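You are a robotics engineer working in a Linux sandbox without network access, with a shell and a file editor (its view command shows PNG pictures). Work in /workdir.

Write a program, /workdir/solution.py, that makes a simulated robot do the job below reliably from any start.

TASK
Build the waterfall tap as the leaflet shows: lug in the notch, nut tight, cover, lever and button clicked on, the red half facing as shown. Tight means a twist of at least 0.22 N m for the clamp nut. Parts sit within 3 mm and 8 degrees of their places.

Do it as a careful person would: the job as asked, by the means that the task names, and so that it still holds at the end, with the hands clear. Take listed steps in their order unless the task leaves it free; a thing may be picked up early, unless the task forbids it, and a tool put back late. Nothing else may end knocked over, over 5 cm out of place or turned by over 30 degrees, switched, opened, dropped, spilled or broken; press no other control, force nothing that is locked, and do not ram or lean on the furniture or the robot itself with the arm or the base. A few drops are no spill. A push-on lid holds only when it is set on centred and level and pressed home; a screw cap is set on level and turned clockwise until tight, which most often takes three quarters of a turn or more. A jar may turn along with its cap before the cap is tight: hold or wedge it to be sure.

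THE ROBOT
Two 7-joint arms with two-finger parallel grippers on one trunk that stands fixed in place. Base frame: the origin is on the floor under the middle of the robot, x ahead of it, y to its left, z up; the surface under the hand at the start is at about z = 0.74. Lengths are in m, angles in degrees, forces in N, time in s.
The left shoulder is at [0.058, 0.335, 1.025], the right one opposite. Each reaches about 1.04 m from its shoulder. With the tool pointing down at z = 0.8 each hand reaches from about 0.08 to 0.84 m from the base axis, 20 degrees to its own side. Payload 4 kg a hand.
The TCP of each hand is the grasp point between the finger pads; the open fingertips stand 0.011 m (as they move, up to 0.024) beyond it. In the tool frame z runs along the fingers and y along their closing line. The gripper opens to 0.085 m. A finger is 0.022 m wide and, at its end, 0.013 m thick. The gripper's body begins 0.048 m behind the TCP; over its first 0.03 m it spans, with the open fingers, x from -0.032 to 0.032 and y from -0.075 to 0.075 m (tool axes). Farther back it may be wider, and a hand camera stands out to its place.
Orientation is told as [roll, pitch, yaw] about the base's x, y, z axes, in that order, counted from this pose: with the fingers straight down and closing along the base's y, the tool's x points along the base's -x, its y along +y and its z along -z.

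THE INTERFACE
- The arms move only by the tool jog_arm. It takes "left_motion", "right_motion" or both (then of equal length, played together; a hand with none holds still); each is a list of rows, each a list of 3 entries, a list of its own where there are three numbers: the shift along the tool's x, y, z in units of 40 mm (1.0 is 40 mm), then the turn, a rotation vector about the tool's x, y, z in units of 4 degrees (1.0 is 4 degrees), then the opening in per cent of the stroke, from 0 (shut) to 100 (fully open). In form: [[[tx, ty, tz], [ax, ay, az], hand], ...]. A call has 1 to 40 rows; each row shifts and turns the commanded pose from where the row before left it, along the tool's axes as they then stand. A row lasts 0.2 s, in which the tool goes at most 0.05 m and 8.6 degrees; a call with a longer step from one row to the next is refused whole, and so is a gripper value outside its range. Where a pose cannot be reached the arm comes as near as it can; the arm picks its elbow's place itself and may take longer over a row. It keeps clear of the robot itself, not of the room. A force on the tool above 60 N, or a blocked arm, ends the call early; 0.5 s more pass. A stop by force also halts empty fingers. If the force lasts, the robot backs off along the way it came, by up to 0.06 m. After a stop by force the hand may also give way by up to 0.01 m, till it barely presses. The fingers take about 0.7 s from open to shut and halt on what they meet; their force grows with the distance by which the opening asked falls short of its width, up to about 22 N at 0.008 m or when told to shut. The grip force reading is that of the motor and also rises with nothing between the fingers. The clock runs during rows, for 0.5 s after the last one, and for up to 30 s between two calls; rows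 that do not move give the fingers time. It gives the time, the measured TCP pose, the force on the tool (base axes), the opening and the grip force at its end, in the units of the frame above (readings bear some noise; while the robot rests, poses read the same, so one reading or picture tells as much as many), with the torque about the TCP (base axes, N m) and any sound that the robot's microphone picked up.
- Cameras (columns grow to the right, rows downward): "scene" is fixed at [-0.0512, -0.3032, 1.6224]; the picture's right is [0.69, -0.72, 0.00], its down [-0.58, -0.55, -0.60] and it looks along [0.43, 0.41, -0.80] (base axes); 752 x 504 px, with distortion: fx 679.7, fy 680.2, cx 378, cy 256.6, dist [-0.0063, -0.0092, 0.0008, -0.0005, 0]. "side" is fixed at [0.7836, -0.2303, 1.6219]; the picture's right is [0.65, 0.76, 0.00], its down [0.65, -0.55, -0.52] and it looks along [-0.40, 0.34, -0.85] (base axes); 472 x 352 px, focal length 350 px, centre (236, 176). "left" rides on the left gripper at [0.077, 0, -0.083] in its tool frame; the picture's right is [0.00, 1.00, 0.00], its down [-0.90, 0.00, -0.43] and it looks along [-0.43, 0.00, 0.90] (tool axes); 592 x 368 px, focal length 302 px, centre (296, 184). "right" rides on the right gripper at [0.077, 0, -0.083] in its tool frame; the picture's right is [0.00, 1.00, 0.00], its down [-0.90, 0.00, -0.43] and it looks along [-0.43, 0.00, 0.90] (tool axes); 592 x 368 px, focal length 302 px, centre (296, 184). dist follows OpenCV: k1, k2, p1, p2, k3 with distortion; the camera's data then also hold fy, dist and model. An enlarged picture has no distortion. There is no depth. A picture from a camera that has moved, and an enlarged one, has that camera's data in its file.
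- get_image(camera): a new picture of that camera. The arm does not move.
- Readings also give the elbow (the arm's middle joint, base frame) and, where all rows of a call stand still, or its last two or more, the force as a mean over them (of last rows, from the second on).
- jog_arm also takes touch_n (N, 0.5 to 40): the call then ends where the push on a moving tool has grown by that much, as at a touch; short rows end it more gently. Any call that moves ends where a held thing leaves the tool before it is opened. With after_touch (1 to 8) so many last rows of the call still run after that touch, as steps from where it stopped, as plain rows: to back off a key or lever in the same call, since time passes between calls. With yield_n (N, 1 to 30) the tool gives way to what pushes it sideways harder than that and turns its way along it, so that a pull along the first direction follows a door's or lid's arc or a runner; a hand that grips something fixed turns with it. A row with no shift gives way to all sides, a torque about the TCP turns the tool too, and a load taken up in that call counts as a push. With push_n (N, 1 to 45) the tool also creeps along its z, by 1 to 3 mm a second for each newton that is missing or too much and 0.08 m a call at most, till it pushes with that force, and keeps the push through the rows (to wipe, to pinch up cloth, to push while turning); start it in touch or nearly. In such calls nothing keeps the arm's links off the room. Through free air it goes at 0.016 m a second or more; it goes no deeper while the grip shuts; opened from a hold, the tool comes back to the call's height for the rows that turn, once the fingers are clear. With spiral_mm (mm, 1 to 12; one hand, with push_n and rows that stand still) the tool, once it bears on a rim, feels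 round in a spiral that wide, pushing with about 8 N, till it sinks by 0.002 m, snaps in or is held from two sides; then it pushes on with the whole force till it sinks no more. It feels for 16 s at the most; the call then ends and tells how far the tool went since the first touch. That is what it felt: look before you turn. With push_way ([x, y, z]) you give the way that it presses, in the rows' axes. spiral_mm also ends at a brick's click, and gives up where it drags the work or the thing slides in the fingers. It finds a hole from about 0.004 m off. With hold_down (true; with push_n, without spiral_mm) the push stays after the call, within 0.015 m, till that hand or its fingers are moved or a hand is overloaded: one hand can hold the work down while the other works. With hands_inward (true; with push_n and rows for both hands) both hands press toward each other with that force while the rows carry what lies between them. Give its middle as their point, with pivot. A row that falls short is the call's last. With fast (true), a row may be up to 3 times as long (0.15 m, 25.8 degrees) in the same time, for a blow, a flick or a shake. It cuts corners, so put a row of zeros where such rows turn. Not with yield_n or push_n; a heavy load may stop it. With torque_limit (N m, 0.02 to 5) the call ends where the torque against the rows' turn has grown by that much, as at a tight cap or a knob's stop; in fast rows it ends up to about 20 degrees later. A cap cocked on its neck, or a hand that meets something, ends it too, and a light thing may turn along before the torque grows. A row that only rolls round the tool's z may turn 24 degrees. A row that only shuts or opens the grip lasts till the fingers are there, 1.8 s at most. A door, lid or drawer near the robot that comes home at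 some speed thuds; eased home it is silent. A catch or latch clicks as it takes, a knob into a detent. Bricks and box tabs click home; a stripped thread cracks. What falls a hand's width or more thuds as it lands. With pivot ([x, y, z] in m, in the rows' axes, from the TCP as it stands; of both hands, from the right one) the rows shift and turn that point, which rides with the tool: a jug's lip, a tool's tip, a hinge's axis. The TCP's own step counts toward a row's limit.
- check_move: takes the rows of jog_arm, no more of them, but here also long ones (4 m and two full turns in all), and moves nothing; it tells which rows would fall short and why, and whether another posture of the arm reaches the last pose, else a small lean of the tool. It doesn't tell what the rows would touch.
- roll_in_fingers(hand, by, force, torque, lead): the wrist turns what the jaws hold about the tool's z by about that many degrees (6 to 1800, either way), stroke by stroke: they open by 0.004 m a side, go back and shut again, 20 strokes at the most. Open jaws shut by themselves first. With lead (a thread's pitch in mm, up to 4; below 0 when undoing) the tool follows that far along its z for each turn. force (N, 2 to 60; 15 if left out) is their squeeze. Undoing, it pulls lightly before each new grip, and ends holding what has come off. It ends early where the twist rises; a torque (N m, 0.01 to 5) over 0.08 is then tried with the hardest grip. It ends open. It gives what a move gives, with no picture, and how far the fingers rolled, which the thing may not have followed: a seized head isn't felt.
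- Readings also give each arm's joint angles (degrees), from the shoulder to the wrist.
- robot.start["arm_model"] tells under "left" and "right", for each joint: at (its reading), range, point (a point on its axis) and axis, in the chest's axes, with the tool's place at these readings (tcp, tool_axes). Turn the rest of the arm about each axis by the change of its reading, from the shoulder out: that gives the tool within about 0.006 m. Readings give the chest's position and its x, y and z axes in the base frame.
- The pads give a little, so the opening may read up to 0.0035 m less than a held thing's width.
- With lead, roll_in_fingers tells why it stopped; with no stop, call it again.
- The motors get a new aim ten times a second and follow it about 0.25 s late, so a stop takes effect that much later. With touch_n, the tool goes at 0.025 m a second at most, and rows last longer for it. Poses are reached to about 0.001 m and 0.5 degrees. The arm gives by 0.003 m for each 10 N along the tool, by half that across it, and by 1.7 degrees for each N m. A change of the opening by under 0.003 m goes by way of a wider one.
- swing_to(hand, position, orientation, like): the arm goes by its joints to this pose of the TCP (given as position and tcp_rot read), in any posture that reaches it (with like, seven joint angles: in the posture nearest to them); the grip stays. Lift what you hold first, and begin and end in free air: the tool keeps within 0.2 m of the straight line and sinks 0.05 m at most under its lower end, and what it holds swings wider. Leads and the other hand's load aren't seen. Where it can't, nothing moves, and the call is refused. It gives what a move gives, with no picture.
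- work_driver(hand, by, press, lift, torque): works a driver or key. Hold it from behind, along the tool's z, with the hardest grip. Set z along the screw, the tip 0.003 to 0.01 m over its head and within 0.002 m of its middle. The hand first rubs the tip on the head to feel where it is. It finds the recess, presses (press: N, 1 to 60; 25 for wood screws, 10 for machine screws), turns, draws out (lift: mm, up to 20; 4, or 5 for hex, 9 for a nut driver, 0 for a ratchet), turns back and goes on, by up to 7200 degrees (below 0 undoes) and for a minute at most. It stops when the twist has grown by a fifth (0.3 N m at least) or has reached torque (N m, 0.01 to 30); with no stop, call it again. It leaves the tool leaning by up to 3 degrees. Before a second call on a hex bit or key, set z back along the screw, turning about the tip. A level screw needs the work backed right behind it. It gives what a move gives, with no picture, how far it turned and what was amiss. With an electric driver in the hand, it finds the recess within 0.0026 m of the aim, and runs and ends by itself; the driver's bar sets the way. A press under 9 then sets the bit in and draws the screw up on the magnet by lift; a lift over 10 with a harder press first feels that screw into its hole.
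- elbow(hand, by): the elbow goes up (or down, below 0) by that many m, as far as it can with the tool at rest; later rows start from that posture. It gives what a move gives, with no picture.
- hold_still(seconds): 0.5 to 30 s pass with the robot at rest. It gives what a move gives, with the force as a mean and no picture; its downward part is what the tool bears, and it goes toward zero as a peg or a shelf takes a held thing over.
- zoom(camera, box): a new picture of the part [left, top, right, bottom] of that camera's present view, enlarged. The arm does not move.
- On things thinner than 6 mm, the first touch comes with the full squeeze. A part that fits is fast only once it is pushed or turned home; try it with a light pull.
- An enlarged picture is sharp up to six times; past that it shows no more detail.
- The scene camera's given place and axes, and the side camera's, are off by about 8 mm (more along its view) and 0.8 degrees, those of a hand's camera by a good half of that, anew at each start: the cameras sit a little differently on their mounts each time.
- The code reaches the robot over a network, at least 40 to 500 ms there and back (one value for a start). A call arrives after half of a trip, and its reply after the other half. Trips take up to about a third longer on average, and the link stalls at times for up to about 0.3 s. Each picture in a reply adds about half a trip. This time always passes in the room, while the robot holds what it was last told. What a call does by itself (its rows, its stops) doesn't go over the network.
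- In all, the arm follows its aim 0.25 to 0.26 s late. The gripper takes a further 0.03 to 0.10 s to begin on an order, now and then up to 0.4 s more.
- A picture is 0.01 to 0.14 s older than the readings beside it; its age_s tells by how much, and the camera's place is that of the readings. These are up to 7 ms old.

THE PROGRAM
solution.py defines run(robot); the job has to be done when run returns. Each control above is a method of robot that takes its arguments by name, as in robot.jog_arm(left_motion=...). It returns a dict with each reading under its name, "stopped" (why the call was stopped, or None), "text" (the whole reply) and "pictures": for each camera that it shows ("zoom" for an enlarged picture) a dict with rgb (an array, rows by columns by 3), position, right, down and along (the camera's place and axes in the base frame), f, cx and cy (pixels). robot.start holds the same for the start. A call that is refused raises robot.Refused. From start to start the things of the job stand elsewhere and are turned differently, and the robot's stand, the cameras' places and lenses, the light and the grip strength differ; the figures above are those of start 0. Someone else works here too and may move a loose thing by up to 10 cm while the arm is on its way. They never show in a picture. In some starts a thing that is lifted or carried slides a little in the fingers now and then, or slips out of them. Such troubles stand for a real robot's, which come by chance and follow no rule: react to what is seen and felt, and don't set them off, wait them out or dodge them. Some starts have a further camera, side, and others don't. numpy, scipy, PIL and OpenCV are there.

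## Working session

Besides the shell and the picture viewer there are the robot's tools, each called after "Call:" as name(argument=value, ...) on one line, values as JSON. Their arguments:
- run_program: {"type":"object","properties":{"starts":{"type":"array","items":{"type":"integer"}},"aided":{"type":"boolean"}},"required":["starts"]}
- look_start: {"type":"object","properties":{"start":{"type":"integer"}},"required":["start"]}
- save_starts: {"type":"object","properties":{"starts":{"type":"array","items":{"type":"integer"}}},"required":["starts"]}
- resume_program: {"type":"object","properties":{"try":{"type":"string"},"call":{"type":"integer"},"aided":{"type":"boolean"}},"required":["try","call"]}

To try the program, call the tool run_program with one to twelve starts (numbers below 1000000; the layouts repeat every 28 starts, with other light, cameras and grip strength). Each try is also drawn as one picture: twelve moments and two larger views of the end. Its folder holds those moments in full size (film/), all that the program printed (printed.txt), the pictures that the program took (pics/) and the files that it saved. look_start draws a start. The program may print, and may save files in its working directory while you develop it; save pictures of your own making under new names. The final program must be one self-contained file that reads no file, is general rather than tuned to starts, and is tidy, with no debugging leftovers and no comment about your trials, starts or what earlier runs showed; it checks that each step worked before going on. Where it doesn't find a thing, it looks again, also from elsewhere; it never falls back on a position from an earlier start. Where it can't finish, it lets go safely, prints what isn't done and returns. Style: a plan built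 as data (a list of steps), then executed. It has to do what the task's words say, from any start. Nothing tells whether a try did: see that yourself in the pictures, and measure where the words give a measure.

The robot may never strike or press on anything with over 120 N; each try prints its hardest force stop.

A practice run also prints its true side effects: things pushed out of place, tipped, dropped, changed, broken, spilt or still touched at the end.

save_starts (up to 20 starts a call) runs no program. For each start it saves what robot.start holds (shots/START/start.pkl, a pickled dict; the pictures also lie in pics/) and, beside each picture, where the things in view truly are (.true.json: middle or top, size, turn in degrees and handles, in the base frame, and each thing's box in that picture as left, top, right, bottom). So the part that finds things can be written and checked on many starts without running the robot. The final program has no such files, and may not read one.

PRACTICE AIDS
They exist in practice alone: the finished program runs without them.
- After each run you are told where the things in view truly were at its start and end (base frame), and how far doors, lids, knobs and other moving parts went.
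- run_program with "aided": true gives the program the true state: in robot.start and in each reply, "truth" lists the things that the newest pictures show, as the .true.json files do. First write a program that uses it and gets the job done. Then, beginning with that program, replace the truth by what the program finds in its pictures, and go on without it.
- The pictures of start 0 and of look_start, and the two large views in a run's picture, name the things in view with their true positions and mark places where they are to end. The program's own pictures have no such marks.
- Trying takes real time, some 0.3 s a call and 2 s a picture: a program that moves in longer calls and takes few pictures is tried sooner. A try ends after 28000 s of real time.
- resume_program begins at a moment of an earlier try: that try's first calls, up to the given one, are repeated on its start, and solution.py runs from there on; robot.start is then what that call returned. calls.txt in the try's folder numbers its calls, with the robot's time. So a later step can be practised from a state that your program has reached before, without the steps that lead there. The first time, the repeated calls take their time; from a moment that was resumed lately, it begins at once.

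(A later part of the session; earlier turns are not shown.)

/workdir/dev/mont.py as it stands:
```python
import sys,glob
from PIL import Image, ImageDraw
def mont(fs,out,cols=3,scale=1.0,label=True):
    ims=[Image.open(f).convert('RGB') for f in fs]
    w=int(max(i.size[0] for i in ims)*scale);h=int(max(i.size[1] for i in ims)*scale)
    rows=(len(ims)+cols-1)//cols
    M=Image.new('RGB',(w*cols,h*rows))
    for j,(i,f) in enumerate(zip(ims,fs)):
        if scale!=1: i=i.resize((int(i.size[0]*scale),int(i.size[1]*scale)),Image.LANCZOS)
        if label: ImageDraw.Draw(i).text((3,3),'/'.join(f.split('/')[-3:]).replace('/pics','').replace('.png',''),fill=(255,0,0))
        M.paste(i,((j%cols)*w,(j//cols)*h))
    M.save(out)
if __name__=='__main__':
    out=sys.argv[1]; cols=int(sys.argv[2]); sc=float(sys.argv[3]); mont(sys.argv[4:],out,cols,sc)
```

```bash
cd /workdir; d=$(ls -d runs/* | tail -1); head -42 $d/printed.txt
```

```text
fast       n 4 dt1.7 [-2.9 -0.8  0.1] [ 0.1 -0.1  0. ]
40 fast    n 1 dt1.3 [-3.4  1.4  1.2] [ 0.   0.1 -0.1]
10 one     n 1 dt1.0 [-2.5  1.2  0.6] [ 0.   0.  -0.1]
10 slow    n 6 dt2.2 [-0.6  1.8 -0.3] [0. 0. 0.]
1          n 1 dt1.1 [ 0.1  0.9 -0.2] [0. 0. 0.]
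9 touch    n 9 dt2.6 [-0.3  0.6  0.6] [0. 0. 0.]
fast       n12 dt3.3 [-0.2 -0.9 -2.2] [-0.1  0.2 -0.2]
40 fast    n 1 dt1.1 [ 0.3  0.5 -0.2] [-0.1 -0.   0.1]
10 one     n 1 dt1.2 [ 0.   1.2 -0.6] [-0.2 -0.   0.2]
10 slow    n 6 dt2.1 [0.2 0.2 0.1] [-0.2 -0.   0.2]
1          n 1 dt1.1 [0.1 0.1 0. ] [-0.2 -0.   0.2]
9 touch    n 9 dt2.7 [-0.3  0.4  0.4] [-0.2  0.1  0.1]
fast       n14 dt3.7 [-0.1  0.8 -1.6] [-0.2 -0.3  0.1]
40 fast    n 1 dt1.1 [-0.8 -0.9 -0.1] [ 0.1  0.1 -0.1]
10 one     n 1 dt1.1 [ 0.5 -0.5 -0.1] [-0.   0.1 -0.1]
10 slow    n 6 dt2.1 [-0.5  0.5 -0.8] [-0.   0.1 -0.1]
1          n 1 dt1.0 [-1.1 -0.3 -0.9] [ 0.   0.  -0.1]
9 touch    n 9 dt2.7 [ 0.5  0.5 -0.4] [-0.   0.1 -0.1]
fast       n18 dt4.5 [ 0.1  0.1 -1.3] [0. 0. 0.]
40 fast    n 1 dt1.3 [-0.3  1.2 -1.4] [0.  0.1 0.1]
10 one     n 1 dt1.1 [-0.2  0.3 -0.6] [0.  0.  0.1]
10 slow    n 6 dt2.0 [ 0.7  0.4 -1.1] [0.  0.  0.1]
1          n 1 dt1.1 [ 0.8  0.3 -0.8] [0.  0.  0.1]
9 touch    n 9 dt2.7 [ 0.2 -0.5 -1.1] [0.  0.  0.1]
fast       n11 dt3.0 [-1.   1.3 -0.1] [-0.1  0.  -0.2]
40 fast    n 1 dt1.3 [-0.2  0.8 -1.9] [-0.1  0.  -0.2]
10 one     n 1 dt1.0 [-1.3 -0.5 -1.9] [-0.1  0.  -0.2]
10 slow    n 6 dt2.1 [-0.7  0.7 -2.4] [-0.1  0.  -0.2]
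1          n 1 dt1.1 [-0.7  0.6 -1.9] [-0.1  0.  -0.2]
9 touch    n 9 dt2.6 [ 0.3  1.3 -0.1] [-0.1  0.  -0.2]
fast       n15 dt3.9 [ 3.3  6.7 -7. ] [-0.6  0.6  1. ]
40 fast    n 1 dt1.1 [3.1 2.7 4. ] [-3.1 -0.5  0.9]
10 one     n 1 dt1.1 [2.2 4.2 0.3] [-3.1 -0.3  0.9]
10 slow    n 6 dt2.1 [ 0.   1.9 -2.1] [-0.8 -0.   0.4]
1          n 1 dt1.1 [-0.1  0.8 -2.4] [-0.6  0.1  0.2]
9 touch    n 9 dt2.7 [-0.2  0.  -2. ] [ 0.1 -0.  -0.1]
fast       n17 dt4.3 [-0.2  0.4 -2.3] [-0.  -0.2 -0.2]
40 fast    n 1 dt1.2 [ 0.8 -0.6 -3.9] [-0.1 -0.1 -0.2]
10 one     n 1 dt1.1 [ 0.5  0.2 -2.3] [-0.1 -0.1 -0.2]
10 slow    n 6 dt2.1 [ 0.4  0.  -2.4] [-0.  -0.2 -0.2]
1          n 1 dt1.1 [-0.4 -0.6 -2.2] [-0.  -0.2 -0.2]
9 touch    n 9 dt2.7 [-0.1  0.8 -2. ] [-0.  -0.2 -0.2]
```

```bash
cd /workdir; cat > dev/base2.py <<'E'
import numpy as np, cv2, pickle, time
from scipy.spatial.transform import Rotation as Rot
R0=np.diag([-1.,1.,-1.]); Z=0.74
def rpy2R(rpy): return Rot.from_euler('xyz',rpy,degrees=True).as_matrix()@R0
def down(yaw,pitch=0): return rpy2R([0,pitch,yaw])
CAMP=np.array([0.077,0,-0.083])
def ext(w): return np.sqrt(0.0572**2-(w/2-0.0049)**2)-0.0327
class Arm:
    def __init__(s,robot,h):
        s.r=robot; s.h=h; s.l=robot.start; s.open=min(100,s.l[h+'_grip_width']/0.085*100) if s.l[h+'_finger_force']<5 else 0
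        s.sync(); s.yaw=s.l[h+'_tcp_rot'][2]
        if h=='left' and s.yaw<-85: s.yaw+=360
        if h=='right' and s.yaw>85: s.yaw-=360
    def pose(s): return np.array(s.l[s.h+'_position']),rpy2R(s.l[s.h+'_tcp_rot'])
    def sync(s,g=1):
        p,R=s.pose()
        if g==1: s.p,s.R=p,R
        else: s.p=s.p+g*(p-s.p); s.R=s.R@Rot.from_rotvec(g*Rot.from_matrix(s.R.T@R).as_rotvec()).as_matrix()
    def jog(s,rows,**k):
        s.l=s.r.jog_arm(**{s.h+'_motion':rows},**k)
        if s.l['stopped'] or 'push_n' in k or 'yield_n' in k: s.sync()
        return s.l
    def rows(s,p,R,step,n=None):
        p=np.array(p,float); rv=Rot.from_matrix(s.R.T@R).as_rotvec()
        n=n or max(1,int(np.ceil(max(np.linalg.norm(p-s.p)/step,np.degrees(np.linalg.norm(rv))/8))))
        out=[[list(map(float,(s.R@Rot.from_rotvec(rv*i/n).as_matrix()).T@(p-s.p)/n/0.04)),list(map(float,np.degrees(rv)/n/4)),float(s.open)] for i in range(n)]
        s.p,s.R=p,R
        return out
    def go(s,p,yaw=None,step=0.04,**k):
        yaw=s.yaw if yaw is None else yaw
        n=int(np.ceil(abs(yaw-s.yaw)/150)) or 1; p0=s.p; rows=[]
        for i in range(1,n+1): rows+=s.rows(p0+(np.array(p)-p0)*i/n,down(s.yaw+(yaw-s.yaw)*i/n),step)
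        s.yaw=yaw
        for i in range(0,len(rows),40): s.jog(rows[i:i+40],**k)
    def fine(s,p):
        p=np.array(p,float)
        s.go(p+[0,0,0.008])
        s.jog(s.rows(p+[0,0,0.002],down(s.yaw),0,8)); s.sync(0.8)
        s.jog(s.rows(p,down(s.yaw),0,5))
    def dz(s,d,n,**k): return s.jog(s.rows(s.p-[0,0,d],s.R,0,n),**k)
    def still(s,n=3,**k): return s.jog([[[0,0,0],[0,0,0],float(s.open)]]*n,**k)
    def grip(s,w): s.open=min(100,w/0.085*100); s.still(1)
    def show(s,tag):
        l=s.l;h=s.h
        known=('time_s','left_','right_','chest','left joints','right joints','stopped in')
        ex=' | '.join(x for x in l['text'].split('\n') if not x.startswith(known))
        print(f"{tag:8s} t{l['time_s']:.0f}",np.round((np.array(l[h+'_position'])-[0,0,0.74])*1e3,1).tolist(),l[h+'_tcp_rot'],'F',l[h+'_wrist_force'],'T',l[h+'_ft_torque'],'w',round(l[h+'_grip_width']*1e3,1),l[h+'_finger_force'],'|',(l['stopped'] or '').split('; the commanded')[0],'|',ex)
    def zoom(s,P=None,z=2.5):
        p,R=s.pose()
        if P is None: P=p+R@[0,0,0.03]
        c=p+R@CAMP; ax=R@np.array([[0,1,0],[-0.9026,0,-0.4306],[-0.4306,0,0.9026]]).T
        q=ax.T@(np.array(P)-c); u=296+301.5*q[0]/q[2]; v=184+301.5*q[1]/q[2]
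        w,hh=296/z,184/z
        u=np.clip(u,w,592-w); v=np.clip(v,hh,368-hh)
        return s.r.zoom(camera=s.h,box=[int(round(u-w)),int(round(v-hh)),int(round(u+w)),int(round(v+hh))])
    def truth(s,*names):
        r=s.zoom()
        for t in r['truth']:
            if any(n in t['name'] for n in names): print('   TRUE',t['name'],t['centre'],t['yaw'],t['tilt'],t['foot_top_z'])
    def pick(s,xy,yaw,w,tip,safe=0.95):
        s.go([*s.p[:2],safe]); s.open=min(100,(w+0.02)/0.085*100)
        s.go([*xy,safe],yaw); s.fine([*xy,Z+tip+ext(w)]); s.grip(0); s.show('grip'); s.go([*xy,safe])
    def over(s,xy,yaw,z):
        s.go([*xy,s.p[2]],yaw); s.fine([*xy,z]); s.show('over')
    def curve(s,d,n,fmax=25):
        for i in range(n):
            s.jog(s.rows(s.p-[0,0,d],s.R,0,2)+[[[0,0,0],[0,0,0],float(s.open)]]*3); s.show(f'c{(s.p[2]-Z)*1e3:.1f}')
            if s.l[s.h+'_wrist_force'][2]>fmax: break
    def release(s,w,*names):
        s.grip(w+0.012); s.sync(); s.show('open'); s.truth(*names); s.dz(-0.06,3)
TAP=np.array([0.4552,0.01965])
E
cat dev/base2.py > solution.py; cat >> solution.py <<'E'
def run(robot):
    a=Arm(robot,'left'); r=Arm(robot,'right')
    r.go([0.3,-0.4,1.07])
    a.pick((0.2953,0.2004),92,0.012,0.016)
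    a.over(TAP+[-0.0745,0],90,Z+0.075+0.004+0.016+ext(0.012))
    a.dz(0.03,30,touch_n=4); a.show('touch'); a.truth('comb'); a.curve(0.001,6,15)
    a.release(0.012,'comb')
    a.pick((0.46756,0.24578),0,0.021,0.045)
    a.over(TAP,53.5,Z+0.115+0.004+0.045+ext(0.021))
    a.dz(0.06,40,touch_n=4); a.show('touch'); a.truth('cartr'); a.curve(0.001,10)
    a.release(0.021,'cartr')
    a.pick((0.46061,0.13321),90,0.044,0.004)
    a.over(TAP,280,Z+0.147+0.004+0.004+ext(0.044))
    a.dz(0.06,40,touch_n=4); a.show('touch'); a.truth('nut')
E
```

```text
(no output)
```

Call:
run_program(starts=[0], aided=true)

```text
start 0: the program ran to its end; ended at 133 s after 62 calls; force stops 0; side effects: wt nut is still touched; picture: runs/010_start0/film.png
truly, at the start (base frame, m): flow comb middle [0.295, 0.2, 0.753], turned 92.0 degrees; tap cartridge middle [0.467, 0.247, 0.775], turned -143.0 degrees; pop-up rod middle [0.356, 0.142, 0.79], turned -96.0 degrees; clamp nut middle [0.461, 0.133, 0.748], turned 142.0 degrees; dome cover middle [0.345, -0.045, 0.753], turned -2.0 degrees; mixer lever middle [0.366, -0.18, 0.752], turned -74.0 degrees; red and blue index button middle [0.589, -0.237, 0.747], turned 7.0 degrees; rod stand middle [0.356, 0.143, 0.756], turned -96.0 degrees; leaflet middle [0.719, 0.07, 0.873], turned -96.0 degrees
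truly, at the end (base frame, m): flow comb middle [0.38, 0.019, 0.815], turned 90.0 degrees; tap cartridge middle [0.453, 0.019, 0.852], turned -90.0 degrees; pop-up rod middle [0.356, 0.142, 0.79], turned -96.0 degrees; clamp nut middle [0.456, 0.018, 0.868], turned -28.0 degrees; dome cover middle [0.345, -0.045, 0.753], turned -2.0 degrees; mixer lever middle [0.366, -0.18, 0.752], turned -74.0 degrees; red and blue index button middle [0.589, -0.237, 0.747], turned 7.0 degrees; rod stand middle [0.356, 0.143, 0.756], turned -96.0 degrees; leaflet middle [0.719, 0.07, 0.873], turned -96.0 degrees
02.1] [-0.3, 0.0, 89.8] F [-0.4, 1.8, 10.3] T [0.04, 0.1, 0.0] w 11.8 21.5 |  | 
open     t47 [379.8, 19.0, 102.0] [-0.1, -0.1, 89.8] F [0.1, 0.3, 0.1] T [0.0, -0.03, -0.05] w 24.1 0.0 |  | 
   TRUE flow comb [0.38, 0.019, 0.815] 90.0 0 [0.802, 0.829]
grip     t61 [468.6, 246.2, 67.9] [0.1, 0.0, -0.1] F [1.4, 0.8, 0.3] T [0.03, 0.02, 0.02] w 20.8 21.6 |  | 
over     t70 [455.5, 19.7, 188.2] [0.1, 0.1, 53.5] F [-0.6, 0.0, -0.3] T [0.0, 0.0, 0.03] w 20.8 21.2 |  | 
touch    t78 [454.9, 20.0, 143.8] [-0.2, 0.0, 53.5] F [0.1, 0.7, 0.9] T [0.04, 0.02, 0.03] w 20.8 22.0 | stopped in row 33 (left hand): the force on the tool changed by as much as was asked | 
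   TRUE tap cartridge [0.453, 0.019, 0.852] -90.0 0 [0.816, 0.887]
c142.8   t80 [455.0, 20.0, 143.8] [-0.1, 0.0, 53.5] F [0.0, 0.1, 2.7] T [0.02, 0.05, 0.0] w 20.8 22.2 |  | 
c141.8   t82 [455.2, 19.8, 143.7] [0.0, 0.0, 53.5] F [-0.6, 0.6, 4.7] T [0.05, 0.07, -0.02] w 20.8 21.7 |  | 
c140.8   t84 [455.0, 20.0, 143.8] [-0.2, 0.0, 53.5] F [0.3, 0.3, 6.1] T [0.01, 0.11, 0.0] w 20.8 22.0 |  | 
c139.8   t86 [455.0, 20.0, 143.8] [-0.2, 0.0, 53.5] F [-1.1, 0.4, 7.3] T [0.08, 0.07, -0.01] w 20.8 22.2 |  | 
c138.8   t88 [455.2, 19.8, 143.6] [-0.1, 0.0, 53.5] F [-0.6, 1.2, 9.8] T [0.12, 0.1, -0.02] w 20.8 22.0 |  | 
c137.8   t90 [455.3, 19.7, 143.6] [-0.1, 0.0, 53.5] F [-2.2, 1.9, 12.4] T [0.08, 0.14, -0.01] w 20.8 21.6 |  | 
c136.8   t92 [455.4, 19.8, 143.6] [-0.2, 0.1, 53.4] F [-3.2, 1.5, 15.1] T [0.07, 0.16, -0.03] w 20.8 22.0 |  | 
c135.8   t94 [455.3, 19.7, 143.6] [-0.2, -0.1, 53.6] F [-2.9, 4.2, 15.3] T [0.08, 0.09, 0.02] w 20.8 22.1 |  | 
c134.8   t95 [455.3, 19.7, 143.6] [-0.3, -0.1, 53.6] F [-2.2, 4.1, 16.1] T [0.06, 0.09, -0.01] w 20.8 22.0 |  | 
c133.8   t97 [455.4, 19.8, 143.5] [-0.3, -0.1, 53.5] F [-4.2, 3.9, 19.5] T [0.07, 0.12, 0.04] w 20.8 21.7 |  | 
open     t100 [455.2, 20.0, 143.6] [-0.2, 0.0, 53.5] F [1.0, -0.1, -0.2] T [-0.02, 0.0, 0.01] w 32.7 0.1 |  | 
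   TRUE tap cartridge [0.453, 0.019, 0.851] -90.0 0 [0.816, 0.887]
grip     t113 [459.9, 131.9, 23.1] [0.1, -0.2, 89.9] F [0.1, -0.2, 0.4] T [0.0, 0.01, -0.01] w 44.1 22.0 |  | 
over     t126 [455.6, 19.8, 176.4] [0.1, -0.2, -79.5] F [0.2, -0.4, -0.9] T [-0.01, 0.03, 0.0] w 44.1 22.3 |  | 
touch    t132 [455.6, 19.6, 142.8] [0.1, -0.1, -79.5] F [-0.2, 0.6, -1.1] T [-0.03, -0.02, -0.01] w 44.1 21.8 | stopped in row 26 (left hand): the force on the tool changed by as much as was asked | 
   TRUE clamp nut [0.456, 0.018, 0.868] -28.0 0 [0.86, 0.876]
```

```bash
cd /workdir; d=$(ls -d runs/* | tail -1); head -20 $d/printed.txt;  tail -2 $d/calls.txt; python3 dev/mont.py v/a.png 3 1 $(ls $d/pics/*.png | grep -v /000_)
```

```text
grip     t17 [295.8, 199.1, 39.4] [0.1, 0.1, 92.0] F [-0.3, 0.1, -0.5] T [0.02, -0.01, 0.0] w 11.8 21.4 |  | 
over     t28 [380.3, 19.8, 119.2] [-0.1, -0.1, 89.8] F [-0.4, -0.2, 0.3] T [-0.01, -0.01, -0.02] w 11.8 21.9 |  | 
touch    t33 [379.9, 19.4, 102.3] [-0.1, -0.1, 89.8] F [0.1, 0.5, 0.6] T [0.0, 0.01, 0.0] w 11.8 21.5 | stopped in row 19 (left hand): the force on the tool changed by as much as was asked | 
   TRUE flow comb [0.38, 0.02, 0.816] 90.0 0 [0.802, 0.829]
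c101.3   t35 [379.9, 19.3, 102.2] [-0.1, -0.1, 89.8] F [-0.6, -1.1, 2.4] T [0.02, 0.05, -0.01] w 11.8 22.0 |  | 
c100.3   t37 [379.9, 19.2, 102.2] [-0.1, -0.1, 89.8] F [-0.8, 0.2, 5.3] T [0.02, 0.06, 0.03] w 11.8 22.2 |  | 
c99.3    t39 [379.9, 18.9, 102.2] [-0.2, -0.1, 89.8] F [0.1, 1.7, 6.5] T [0.06, 0.0, -0.02] w 11.8 22.1 |  | 
c98.3    t41 [379.8, 18.9, 102.1] [-0.4, 0.0, 89.9] F [0.1, 1.5, 7.9] T [0.05, 0.05, -0.01] w 11.8 21.7 |  | 
c97.3    t43 [380.0, 18.9, 102.1] [-0.2, -0.1, 89.8] F [-0.9, 1.8, 9.5] T [0.09, 0.08, 0.01] w 11.8 22.3 |  | 
c96.3    t45 [379.9, 18.9, 102.1] [-0.3, 0.0, 89.8] F [-0.4, 1.8, 10.3] T [0.04, 0.1, 0.0] w 11.8 21.5 |  | 
open     t47 [379.8, 19.0, 102.0] [-0.1, -0.1, 89.8] F [0.1, 0.3, 0.1] T [0.0, -0.03, -0.05] w 24.1 0.0 |  | 
   TRUE flow comb [0.38, 0.019, 0.815] 90.0 0 [0.802, 0.829]
grip     t61 [468.6, 246.2, 67.9] [0.1, 0.0, -0.1] F [1.4, 0.8, 0.3] T [0.03, 0.02, 0.02] w 20.8 21.6 |  | 
over     t70 [455.5, 19.7, 188.2] [0.1, 0.1, 53.5] F [-0.6, 0.0, -0.3] T [0.0, 0.0, 0.03] w 20.8 21.2 |  | 
touch    t78 [454.9, 20.0, 143.8] [-0.2, 0.0, 53.5] F [0.1, 0.7, 0.9] T [0.04, 0.02, 0.03] w 20.8 22.0 | stopped in row 33 (left hand): the force on the tool changed by as much as was asked | 
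   TRUE tap cartridge [0.453, 0.019, 0.852] -90.0 0 [0.816, 0.887]
c142.8   t80 [455.0, 20.0, 143.8] [-0.1, 0.0, 53.5] F [0.0, 0.1, 2.7] T [0.02, 0.05, 0.0] w 20.8 22.2 |  | 
c141.8   t82 [455.2, 19.8, 143.7] [0.0, 0.0, 53.5] F [-0.6, 0.6, 4.7] T [0.05, 0.07, -0.02] w 20.8 21.7 |  | 
c140.8   t84 [455.0, 20.0, 143.8] [-0.2, 0.0, 53.5] F [0.3, 0.3, 6.1] T [0.01, 0.11, 0.0] w 20.8 22.0 |  | 
c139.8   t86 [455.0, 20.0, 143.8] [-0.2, 0.0, 53.5] F [-1.1, 0.4, 7.3] T [0.08, 0.07, -0.01] w 20.8 22.2 |  | 
61 131.8 s jog_arm
62 132.2 s zoom
```

```bash
cd /workdir; cat dev/base2.py > solution.py; cat >> solution.py <<'E'
def run(robot):
    print(robot.start.keys())
    robot.start={**robot.start,**robot.hold_still(seconds=0.5)}
    a=Arm(robot,'left'); a.yaw=280.5
    a.still(3,push_n=8,spiral_mm=3); a.show('spiral'); a.truth('nut')
    for i in range(10):
        a.jog([[[0,0,0],[0,0,2.],0]]*4,push_n=6,torque_limit=0.3); a.show('turn')
        if i%3==2: a.truth('nut')
        if a.l['stopped']: break
    a.truth('nut')
E
```

```text
(no output)
```

Call:
resume_program(try="010_start0", call=62, aided=true)

```text
start 0: the program ran to its end; ended at 167 s after 17 calls; force stops 0; side effects: wt nut is still touched; picture: runs/011_start0/film.png
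truly, at the start (base frame, m): flow comb middle [0.295, 0.2, 0.753], turned 92.0 degrees; tap cartridge middle [0.467, 0.247, 0.775], turned -143.0 degrees; pop-up rod middle [0.356, 0.142, 0.79], turned -96.0 degrees; clamp nut middle [0.461, 0.133, 0.748], turned 142.0 degrees; dome cover middle [0.345, -0.045, 0.753], turned -2.0 degrees; mixer lever middle [0.366, -0.18, 0.752], turned -74.0 degrees; red and blue index button middle [0.589, -0.237, 0.747], turned 7.0 degrees; rod stand middle [0.356, 0.143, 0.756], turned -96.0 degrees; leaflet middle [0.719, 0.07, 0.873], turned -96.0 degrees
truly, at the end (base frame, m): flow comb middle [0.38, 0.02, 0.815], turned 90.0 degrees; tap cartridge middle [0.453, 0.019, 0.851], turned -91.0 degrees; pop-up rod middle [0.356, 0.142, 0.79], turned -96.0 degrees; clamp nut middle [0.455, 0.02, 0.857], turned 12.0 degrees; dome cover middle [0.345, -0.045, 0.753], turned -2.0 degrees; mixer lever middle [0.366, -0.18, 0.752], turned -74.0 degrees; red and blue index button middle [0.589, -0.237, 0.747], turned 7.0 degrees; rod stand middle [0.356, 0.143, 0.756], turned -96.0 degrees; leaflet middle [0.719, 0.07, 0.873], turned -96.0 degrees
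dict_keys(['stopped', 'text', 'time_s', 'left_position', 'left_tcp_rot', 'left_wrist_force', 'left_ft_torque', 'left_grip_width', 'left_finger_force', 'left_joint angles', 'left_elbow', 'right_position', 'right_tcp_rot', 'right_wrist_force', 'right_ft_torque', 'right_grip_width', 'right_finger_force', 'right_joint angles', 'right_elbow', 'chest position', 'chest axes', '2.50 times; it has an f, cx and cy of its own', 'truth', 'pictures', 'arm_model'])
spiral   t147 [454.7, 21.0, 131.5] [0.2, -1.5, -78.8] F [-2.1, 1.6, 7.5] T [-0.07, -0.02, -0.07] w 44.0 21.5 |  | the left tool went since the first touch: [-0.0001, 0.0001, -0.0017]
   TRUE clamp nut [0.455, 0.02, 0.859] -27.0 0 [0.851, 0.867]
turn     t149 [455.2, 20.7, 131.1] [0.4, -1.0, -111.5] F [-0.5, 0.8, 5.4] T [0.08, 0.09, 0.02] w 44.0 22.0 |  | 
turn     t151 [455.5, 20.4, 130.9] [0.7, -0.6, -143.6] F [2.6, 0.3, 4.0] T [0.14, 0.23, -0.01] w 44.0 21.7 |  | 
turn     t152 [455.7, 20.0, 130.5] [1.0, 0.3, -175.7] F [-0.3, -0.9, 6.4] T [0.13, 0.11, 0.0] w 44.0 21.4 |  | 
   TRUE clamp nut [0.455, 0.02, 0.858] -125.0 0 [0.85, 0.866]
turn     t155 [455.5, 19.7, 130.3] [0.8, 0.9, 152.4] F [0.2, -0.6, 5.5] T [-0.05, -0.01, 0.06] w 44.0 21.8 |  | 
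turn     t156 [455.3, 19.5, 130.1] [0.5, 1.4, 120.5] F [-0.9, -0.8, 5.2] T [-0.08, -0.04, 0.02] w 44.0 22.0 |  | 
turn     t158 [454.8, 19.5, 129.7] [-0.2, 1.4, 88.4] F [-0.4, -1.7, 6.4] T [0.07, 0.09, 0.04] w 44.0 21.3 |  | 
   TRUE clamp nut [0.455, 0.02, 0.858] 140.0 0 [0.85, 0.866]
turn     t161 [454.6, 19.6, 129.4] [-0.8, 1.0, 56.5] F [0.1, -1.4, 4.5] T [0.13, 0.14, 0.01] w 43.8 21.9 |  | 
turn     t162 [454.5, 19.7, 129.3] [-1.1, 0.5, 24.3] F [-0.9, -1.9, 5.1] T [0.14, 0.07, 0.06] w 44.0 21.9 |  | 
turn     t164 [454.5, 20.0, 129.1] [-1.0, -0.1, -7.6] F [-0.5, 0.5, 4.6] T [0.06, 0.0, 0.03] w 44.0 21.6 |  | 
   TRUE clamp nut [0.455, 0.02, 0.857] 44.0 0 [0.849, 0.865]
turn     t166 [454.6, 20.4, 128.8] [-0.9, -0.8, -39.6] F [-0.1, 0.1, 5.2] T [0.04, 0.03, 0.04] w 44.0 21.5 |  | 
   TRUE clamp nut [0.455, 0.02, 0.857] 12.0 0 [0.849, 0.865]
```

```bash
cd /workdir; tail -2 runs/011_start0/calls.txt; cat dev/base2.py > solution.py; cat >> solution.py <<'E'
def run(robot):
    robot.start={**robot.start,**robot.hold_still(seconds=0.5)}
    a=Arm(robot,'left'); a.yaw=-39.6
    a.grip(0.056); a.sync(); a.go([*TAP,Z+0.133],120)
    for i in range(3):
        a.l=robot.roll_in_fingers(hand='left',by=720,force=22,torque=0.3,lead=3); a.show('roll'); a.truth('nut')
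        if a.l['stopped'] or 'twist' in a.l['text']: break
    print(a.l['text'])
    a.sync(); a.yaw=a.l['left_tcp_rot'][2]
    a.grip(0)
    for i in range(6):
        a.jog([[[0,0,0],[0,0,0.25],0]]*2+[[[0,0,0],[0,0,0],0]]*3); a.show('twist')
        if abs(a.l['left_ft_torque'][2])>0.4: break
    a.truth('nut')
    a.grip(0.056); a.sync(); a.show('open'); a.dz(-0.06,3)
E
```

```text
78 166.4 s jog_arm
79 166.8 s zoom
```

Call:
resume_program(try="011_start0", call=79, aided=true)

```text
start 0: the program ran to its end; ended at 295 s after 17 calls; force stops 0; side effects: none; picture: runs/012_start0/film.png
truly, at the start (base frame, m): flow comb middle [0.295, 0.2, 0.753], turned 92.0 degrees; tap cartridge middle [0.467, 0.247, 0.775], turned -143.0 degrees; pop-up rod middle [0.356, 0.142, 0.79], turned -96.0 degrees; clamp nut middle [0.461, 0.133, 0.748], turned 142.0 degrees; dome cover middle [0.345, -0.045, 0.753], turned -2.0 degrees; mixer lever middle [0.366, -0.18, 0.752], turned -74.0 degrees; red and blue index button middle [0.589, -0.237, 0.747], turned 7.0 degrees; rod stand middle [0.356, 0.143, 0.756], turned -96.0 degrees; leaflet middle [0.719, 0.07, 0.873], turned -96.0 degrees
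truly, at the end (base frame, m): flow comb middle [0.38, 0.02, 0.815], turned 90.0 degrees; tap cartridge middle [0.453, 0.019, 0.851], turned -91.0 degrees; pop-up rod middle [0.356, 0.142, 0.79], turned -96.0 degrees; clamp nut middle [0.455, 0.02, 0.853], turned -45.0 degrees; dome cover middle [0.345, -0.045, 0.753], turned -2.0 degrees; mixer lever middle [0.366, -0.18, 0.752], turned -74.0 degrees; red and blue index button middle [0.589, -0.237, 0.747], turned 7.0 degrees; rod stand middle [0.356, 0.143, 0.756], turned -96.0 degrees; leaflet middle [0.719, 0.07, 0.873], turned -96.0 degrees
roll     t225 [454.9, 19.7, 127.4] [0.2, 0.0, -60.6] F [0.3, 0.8, -0.3] T [0.01, -0.01, 0.0] w 66.6 0.1 |  | fingers rolled: 720.0 | strokes: 5
   TRUE clamp nut [0.455, 0.02, 0.854] 15.0 0 [0.846, 0.862]
roll     t278 [455.0, 20.0, 126.6] [-0.4, -0.5, 106.3] F [-0.7, -0.6, -0.4] T [0.0, 0.0, 0.01] w 66.0 0.1 | the twist at the wrist rose to the torque asked for | fingers rolled: 406.0 | strokes: 5 | stopped: the twist at the wrist rose to the torque asked for
   TRUE clamp nut [0.455, 0.02, 0.853] -44.0 0 [0.845, 0.861]
time_s: 277.7
left_position: [0.455, 0.02, 0.8666]
left_tcp_rot: [-0.4, -0.5, 106.3]
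left_wrist_force: [-0.7, -0.6, -0.4]
left_mean force: [0.09, 0.16, 0.25]
left_ft_torque: [0.0, 0.0, 0.01]
left_grip_width: 0.066
left_finger_force: 0.1
left_joint angles: [27.7, 38.0, -17.3, 89.5, 13.7, 54.8, 24.1]
left_elbow: [0.2903, 0.2167, 1.3587]
right_position: [0.2987, -0.3995, 1.0698]
right_tcp_rot: [0.1, -0.1, -0.1]
right_wrist_force: [0.0, 0.0, -0.9]
right_mean force: [0.19, 0.18, -0.01]
right_ft_torque: [0.04, 0.02, -0.02]
right_grip_width: 0.0852
right_finger_force: 0.0
right_joint angles: [-87.1, 40.7, -122.0, 108.2, 33.7, 95.1, 141.0]
right_elbow: [0.0581, -0.6007, 1.3495]
chest position: [-0.0001, 0.0001, 1.0246]
chest axes: [[1.0, 0.0, 0.0], [0.0, 1.0, 0.0], [0.0, 0.0, 1.0]]
fingers rolled: 406.0
strokes: 5
stopped: the twist at the wrist rose to the torque asked for
twist    t282 [454.9, 20.5, 126.6] [-0.2, -0.5, 104.8] F [-0.1, 0.0, -0.5] T [0.01, -0.2, 0.37] w 44.3 21.4 |  | 
twist    t284 [455.0, 20.5, 126.5] [-0.2, -0.5, 102.9] F [-0.2, 0.1, 1.6] T [-0.02, 0.28, 0.24] w 44.8 21.9 |  | 
twist    t286 [454.8, 20.9, 126.4] [-0.2, -0.5, 101.0] F [0.5, 0.4, 1.4] T [0.01, 0.09, 0.07] w 44.8 22.0 |  | 
twist    t288 [454.8, 21.1, 126.4] [-0.2, -0.6, 98.8] F [1.1, 0.4, -0.4] T [-0.02, 0.05, 0.34] w 44.8 22.2 |  | 
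twist    t290 [454.8, 20.7, 126.4] [-0.2, -0.7, 96.8] F [2.5, 1.9, -0.3] T [0.02, -0.11, 0.23] w 44.8 22.1 |  | 
twist    t292 [454.9, 20.0, 126.7] [-0.3, -0.6, 94.9] F [0.3, 1.0, -1.1] T [0.03, -0.18, 0.1] w 44.8 21.9 |  | 
   TRUE clamp nut [0.455, 0.02, 0.853] -45.0 0 [0.845, 0.861]
open     t294 [454.9, 20.0, 126.7] [-0.3, -0.6, 94.6] F [-1.1, -0.1, 0.3] T [-0.02, -0.04, -0.03] w 56.4 0.0 |  |
```

```bash
cd /workdir; tail -2 runs/012_start0/calls.txt; cat dev/base2.py > solution.py; cat >> solution.py <<'E'
def put(a,xy,pickxy,pyaw,yaw,z):
    # correct for the measured grip place
    off=down(pyaw).T@(np.r_[pickxy,0]-np.r_[a.gp[:2],0]); off[1]=0
    a.over(xy-(down(yaw)@off)[:2],yaw,z)
def pick(s,xy,yaw,w,tip,safe=0.95):
    s.go([*s.p[:2],safe]); s.open=min(100,(w+0.02)/0.085*100)
    s.go([*xy,safe],yaw); s.fine([*xy,Z+tip+ext(w)]); s.grip(0); s.show('grip'); s.gp=s.pose()[0]; s.go([*xy,safe]); s.zoom()
def run(robot):
    robot.start={**robot.start,**robot.hold_still(seconds=0.5)}
    a=Arm(robot,'left'); r=Arm(robot,'right')
    xy=np.array((0.345,-0.0446)); pick(a,xy,90,0.05,0.005)
    put(a,TAP,xy,90,90,Z+0.147+0.004+0.005+ext(0.05))
    a.dz(0.06,40,touch_n=4); a.show('touch'); a.truth('cover'); a.curve(0.0015,12)
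    a.release(0.05,'cover')
    xy=np.array((0.38702,-0.17449)); pick(a,xy,15.3,0.044,0.005)
    put(a,TAP,xy,15.3,0,Z+0.147+0.004+0.005+ext(0.044))
    a.dz(0.04,30,touch_n=4); a.show('touch'); a.truth('lever'); a.curve(0.0015,12)
    a.release(0.044,'lever')
    a.go([0.35,0.3,1.0])
    xy=np.array((0.58879,-0.23651)); pick(r,xy,0,0.019,0.007)
    put(r,TAP,xy,0,-97,Z+0.16+0.004+0.007+ext(0.019))
    r.dz(0.03,30,touch_n=4); r.show('touch'); r.truth('button'); r.curve(0.0015,10,20)
    r.release(0.019,'button')
    r.go([0.35,-0.3,1.0])
E
```

```text
95 293.5 s jog_arm
96 294.9 s jog_arm
```

Call:
resume_program(try="012_start0", call=96, aided=true)

```text
start 0: the program ran to its end; ended at 467 s after 88 calls; force stops 0; side effects: none; picture: runs/013_start0/film.png
truly, at the start (base frame, m): flow comb middle [0.295, 0.2, 0.753], turned 92.0 degrees; tap cartridge middle [0.467, 0.247, 0.775], turned -143.0 degrees; pop-up rod middle [0.356, 0.142, 0.79], turned -96.0 degrees; clamp nut middle [0.461, 0.133, 0.748], turned 142.0 degrees; dome cover middle [0.345, -0.045, 0.753], turned -2.0 degrees; mixer lever middle [0.366, -0.18, 0.752], turned -74.0 degrees; red and blue index button middle [0.589, -0.237, 0.747], turned 7.0 degrees; rod stand middle [0.356, 0.143, 0.756], turned -96.0 degrees; leaflet middle [0.719, 0.07, 0.873], turned -96.0 degrees
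truly, at the end (base frame, m): flow comb middle [0.38, 0.02, 0.815], turned 90.0 degrees; tap cartridge middle [0.453, 0.019, 0.851], turned -91.0 degrees; pop-up rod middle [0.356, 0.142, 0.79], turned -96.0 degrees; clamp nut middle [0.455, 0.02, 0.853], turned -44.0 degrees; dome cover middle [0.455, 0.02, 0.857], turned 0.0 degrees; mixer lever middle [0.433, 0.019, 0.885], turned -89.0 degrees; red and blue index button middle [0.455, 0.019, 0.899], turned -89.0 degrees; rod stand middle [0.356, 0.143, 0.756], turned -96.0 degrees
0.06, 0.02] w 44.0 22.2 |  | 
c147.3   t400 [455.2, 19.3, 157.8] [-0.1, -0.3, 0.0] F [-2.5, 6.7, 14.8] T [0.15, 0.06, -0.04] w 44.0 21.5 |  | 
c145.8   t402 [455.4, 19.1, 155.3] [-0.1, -0.4, -0.1] F [-2.2, 5.7, 15.8] T [0.16, 0.05, 0.04] w 44.0 21.5 |  | 
c144.3   t404 [455.4, 19.3, 154.7] [-0.2, -0.5, -0.1] F [-0.4, 5.3, 15.3] T [0.14, 0.02, 0.0] w 44.0 21.9 |  | 
c142.8   t406 [455.3, 19.2, 152.0] [-0.2, -0.5, -0.1] F [-0.5, 5.3, 13.8] T [0.12, 0.04, -0.02] w 44.0 21.4 |  | 
open     t408 [455.3, 19.2, 152.1] [-0.2, -0.5, -0.1] F [0.0, 0.0, 0.4] T [0.01, 0.0, 0.0] w 56.4 0.0 |  | 
   TRUE mixer lever [0.433, 0.019, 0.885] -89.0 0 [0.873, 0.897]
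grip     t425 [588.1, -237.3, 31.7] [-0.1, 0.0, 0.0] F [-0.6, -0.3, -0.8] T [-0.03, 0.02, 0.02] w 18.7 22.0 |  | 
over     t437 [456.0, 20.8, 194.9] [0.1, 0.1, -96.9] F [0.0, -0.6, -0.4] T [0.0, -0.03, 0.02] w 18.7 22.2 |  | 
touch    t441 [455.1, 19.9, 182.9] [0.1, 0.1, -96.9] F [0.4, -0.5, -1.7] T [-0.02, -0.02, -0.01] w 18.7 21.6 | stopped in row 15 (right hand): the force on the tool changed by as much as was asked | heard: snap
   TRUE red and blue index button [0.455, 0.019, 0.899] -89.0 0 [0.891, 0.906]
c181.4   t443 [455.1, 19.9, 182.9] [0.0, 0.2, -96.9] F [-2.5, 1.0, 2.2] T [0.02, 0.03, -0.01] w 18.7 21.7 |  | 
c179.9   t445 [455.2, 20.0, 182.9] [0.0, 0.1, -96.9] F [-4.5, -1.1, 4.5] T [-0.01, 0.04, -0.03] w 18.7 21.9 |  | 
c178.4   t447 [455.2, 20.1, 182.9] [0.0, -0.1, -96.9] F [-5.6, -3.1, 6.9] T [-0.08, 0.09, 0.02] w 18.7 21.7 |  | 
c176.9   t449 [455.2, 20.2, 182.9] [0.0, -0.2, -96.9] F [-4.9, -2.9, 9.9] T [-0.06, 0.08, 0.03] w 18.7 22.0 |  | 
c175.4   t451 [455.2, 20.1, 182.9] [0.1, -0.1, -96.9] F [-4.2, -3.1, 12.1] T [-0.07, 0.08, 0.01] w 18.7 21.7 |  | 
c173.9   t453 [455.1, 20.1, 182.9] [0.2, 0.0, -97.0] F [-3.2, -2.5, 14.7] T [-0.07, 0.07, -0.02] w 18.7 22.2 |  | 
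c172.4   t454 [455.1, 20.1, 182.9] [0.2, 0.0, -97.0] F [-3.0, -3.0, 16.4] T [-0.1, 0.08, 0.05] w 18.7 22.1 |  | 
c170.9   t456 [455.1, 20.1, 182.9] [0.2, 0.0, -97.0] F [-3.6, -3.6, 18.9] T [-0.1, 0.11, 0.02] w 18.7 22.5 |  | 
c169.4   t458 [455.0, 20.0, 182.8] [0.3, 0.1, -97.0] F [-2.4, -2.0, 19.3] T [-0.06, 0.11, 0.01] w 18.7 21.6 |  | 
c167.9   t460 [455.0, 20.1, 182.8] [0.3, 0.1, -97.0] F [-5.2, -4.3, 21.8] T [-0.11, 0.13, -0.02] w 18.7 21.9 |  | 
open     t462 [455.0, 20.0, 182.9] [0.3, 0.2, -97.0] F [0.2, 0.2, -0.3] T [0.02, 0.01, -0.01] w 30.7 0.0 |  | 
   TRUE red and blue index button [0.455, 0.019, 0.899] -89.0 0 [0.891, 0.906]
```

```bash
cd /workdir; d=$(ls -d runs/* | tail -1); head -24 $d/printed.txt;  tail -1 $d/calls.txt; python3 dev/mont.py v/a.png 3 1 $(ls $d/pics/*.png | grep -v /000_ | tail -9)
```

```text
grip     t307 [344.8, -45.8, 25.4] [0.1, 0.2, 90.1] F [0.5, -0.4, 0.0] T [0.0, 0.02, -0.01] w 50.2 21.5 |  | 
over     t318 [455.0, 17.8, 176.8] [-0.2, -0.1, 90.0] F [0.0, 0.5, 0.6] T [0.0, -0.04, -0.05] w 50.2 21.9 |  | 
touch    t326 [454.9, 18.5, 129.6] [0.0, 0.0, 90.0] F [0.5, 1.0, -1.0] T [-0.06, 0.07, -0.02] w 50.2 21.6 | stopped in row 33 (left hand): the force on the tool changed by as much as was asked | heard: snap
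   TRUE dome cover [0.455, 0.02, 0.857] -2.0 0 [0.844, 0.87]
c128.1   t328 [454.9, 18.5, 129.6] [0.0, 0.0, 90.0] F [1.8, 2.7, 2.7] T [-0.07, 0.22, 0.01] w 50.2 22.0 |  | 
c126.6   t330 [454.9, 18.5, 129.6] [0.1, -0.1, 90.0] F [-0.1, 4.6, 3.6] T [0.0, 0.21, 0.0] w 50.2 21.8 |  | 
c125.1   t332 [454.9, 18.5, 129.6] [0.0, -0.1, 90.0] F [1.8, 3.1, 5.8] T [0.07, 0.17, -0.04] w 50.2 21.5 |  | 
c123.6   t334 [454.9, 18.5, 129.6] [0.0, 0.0, 90.0] F [-2.0, 2.8, 9.8] T [0.04, 0.19, 0.05] w 50.2 22.1 |  | 
c122.1   t336 [454.9, 18.5, 129.6] [-0.1, 0.0, 90.0] F [-1.9, 2.8, 11.2] T [0.08, 0.17, -0.01] w 50.2 22.1 |  | 
c120.6   t338 [454.9, 18.5, 129.6] [-0.1, 0.0, 90.0] F [-1.2, 3.8, 13.5] T [0.03, 0.15, -0.02] w 50.2 22.0 |  | 
c119.1   t340 [454.9, 18.5, 129.5] [-0.2, 0.0, 90.0] F [-1.8, 5.3, 13.3] T [0.07, 0.15, -0.05] w 50.2 21.9 |  | 
c117.6   t342 [454.8, 18.4, 129.2] [-0.4, -0.1, 89.9] F [-2.2, 4.9, 16.6] T [0.11, 0.1, -0.09] w 50.2 21.4 |  | 
c116.1   t344 [455.0, 17.4, 125.0] [-0.4, -0.1, 89.9] F [-1.6, 3.1, 12.2] T [0.08, 0.04, -0.1] w 49.9 21.7 |  | 
c114.6   t345 [455.0, 17.4, 124.9] [-0.3, -0.1, 89.9] F [-2.4, 4.0, 14.4] T [0.12, 0.1, -0.05] w 49.9 21.5 |  | 
c113.1   t347 [454.8, 16.3, 119.6] [-0.4, 0.0, 90.0] F [-0.3, 1.4, 10.2] T [0.04, 0.13, 0.07] w 49.9 21.7 |  | 
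c111.6   t349 [454.8, 16.3, 119.5] [-0.4, 0.0, 90.0] F [-2.1, 2.6, 12.3] T [0.11, 0.09, 0.03] w 49.9 21.4 |  | 
open     t351 [454.8, 16.3, 119.5] [-0.4, 0.0, 90.0] F [1.4, 0.8, 0.0] T [0.02, 0.02, 0.02] w 62.8 0.0 |  | 
   TRUE dome cover [0.455, 0.02, 0.857] 0.0 0 [0.844, 0.87]
grip     t368 [387.1, -173.5, 26.5] [-0.1, 0.1, 15.1] F [-0.3, 0.6, 2.8] T [-0.02, 0.04, 0.01] w 44.0 21.9 |  | 
over     t379 [454.7, 18.6, 177.4] [0.0, 0.1, 0.0] F [0.5, 1.0, -1.2] T [0.03, -0.03, 0.02] w 44.0 21.5 |  | 
touch    t383 [455.2, 19.2, 160.8] [-0.3, -0.1, 0.0] F [1.0, 1.2, -0.1] T [0.03, 0.0, 0.02] w 44.0 21.3 | stopped in row 15 (left hand): the force on the tool changed by as much as was asked | 
   TRUE mixer lever [0.433, 0.019, 0.886] -89.0 0 [0.874, 0.898]
c159.3   t385 [455.0, 19.2, 160.6] [-0.2, -0.2, 0.0] F [1.9, 1.3, 2.7] T [0.08, -0.05, -0.02] w 44.0 21.9 |  | 
c157.8   t387 [454.8, 19.2, 160.5] [-0.3, -0.2, 0.0] F [0.1, 1.5, 4.4] T [0.0, -0.06, -0.01] w 44.0 21.5 |  | 
184 466.6 s jog_arm
```

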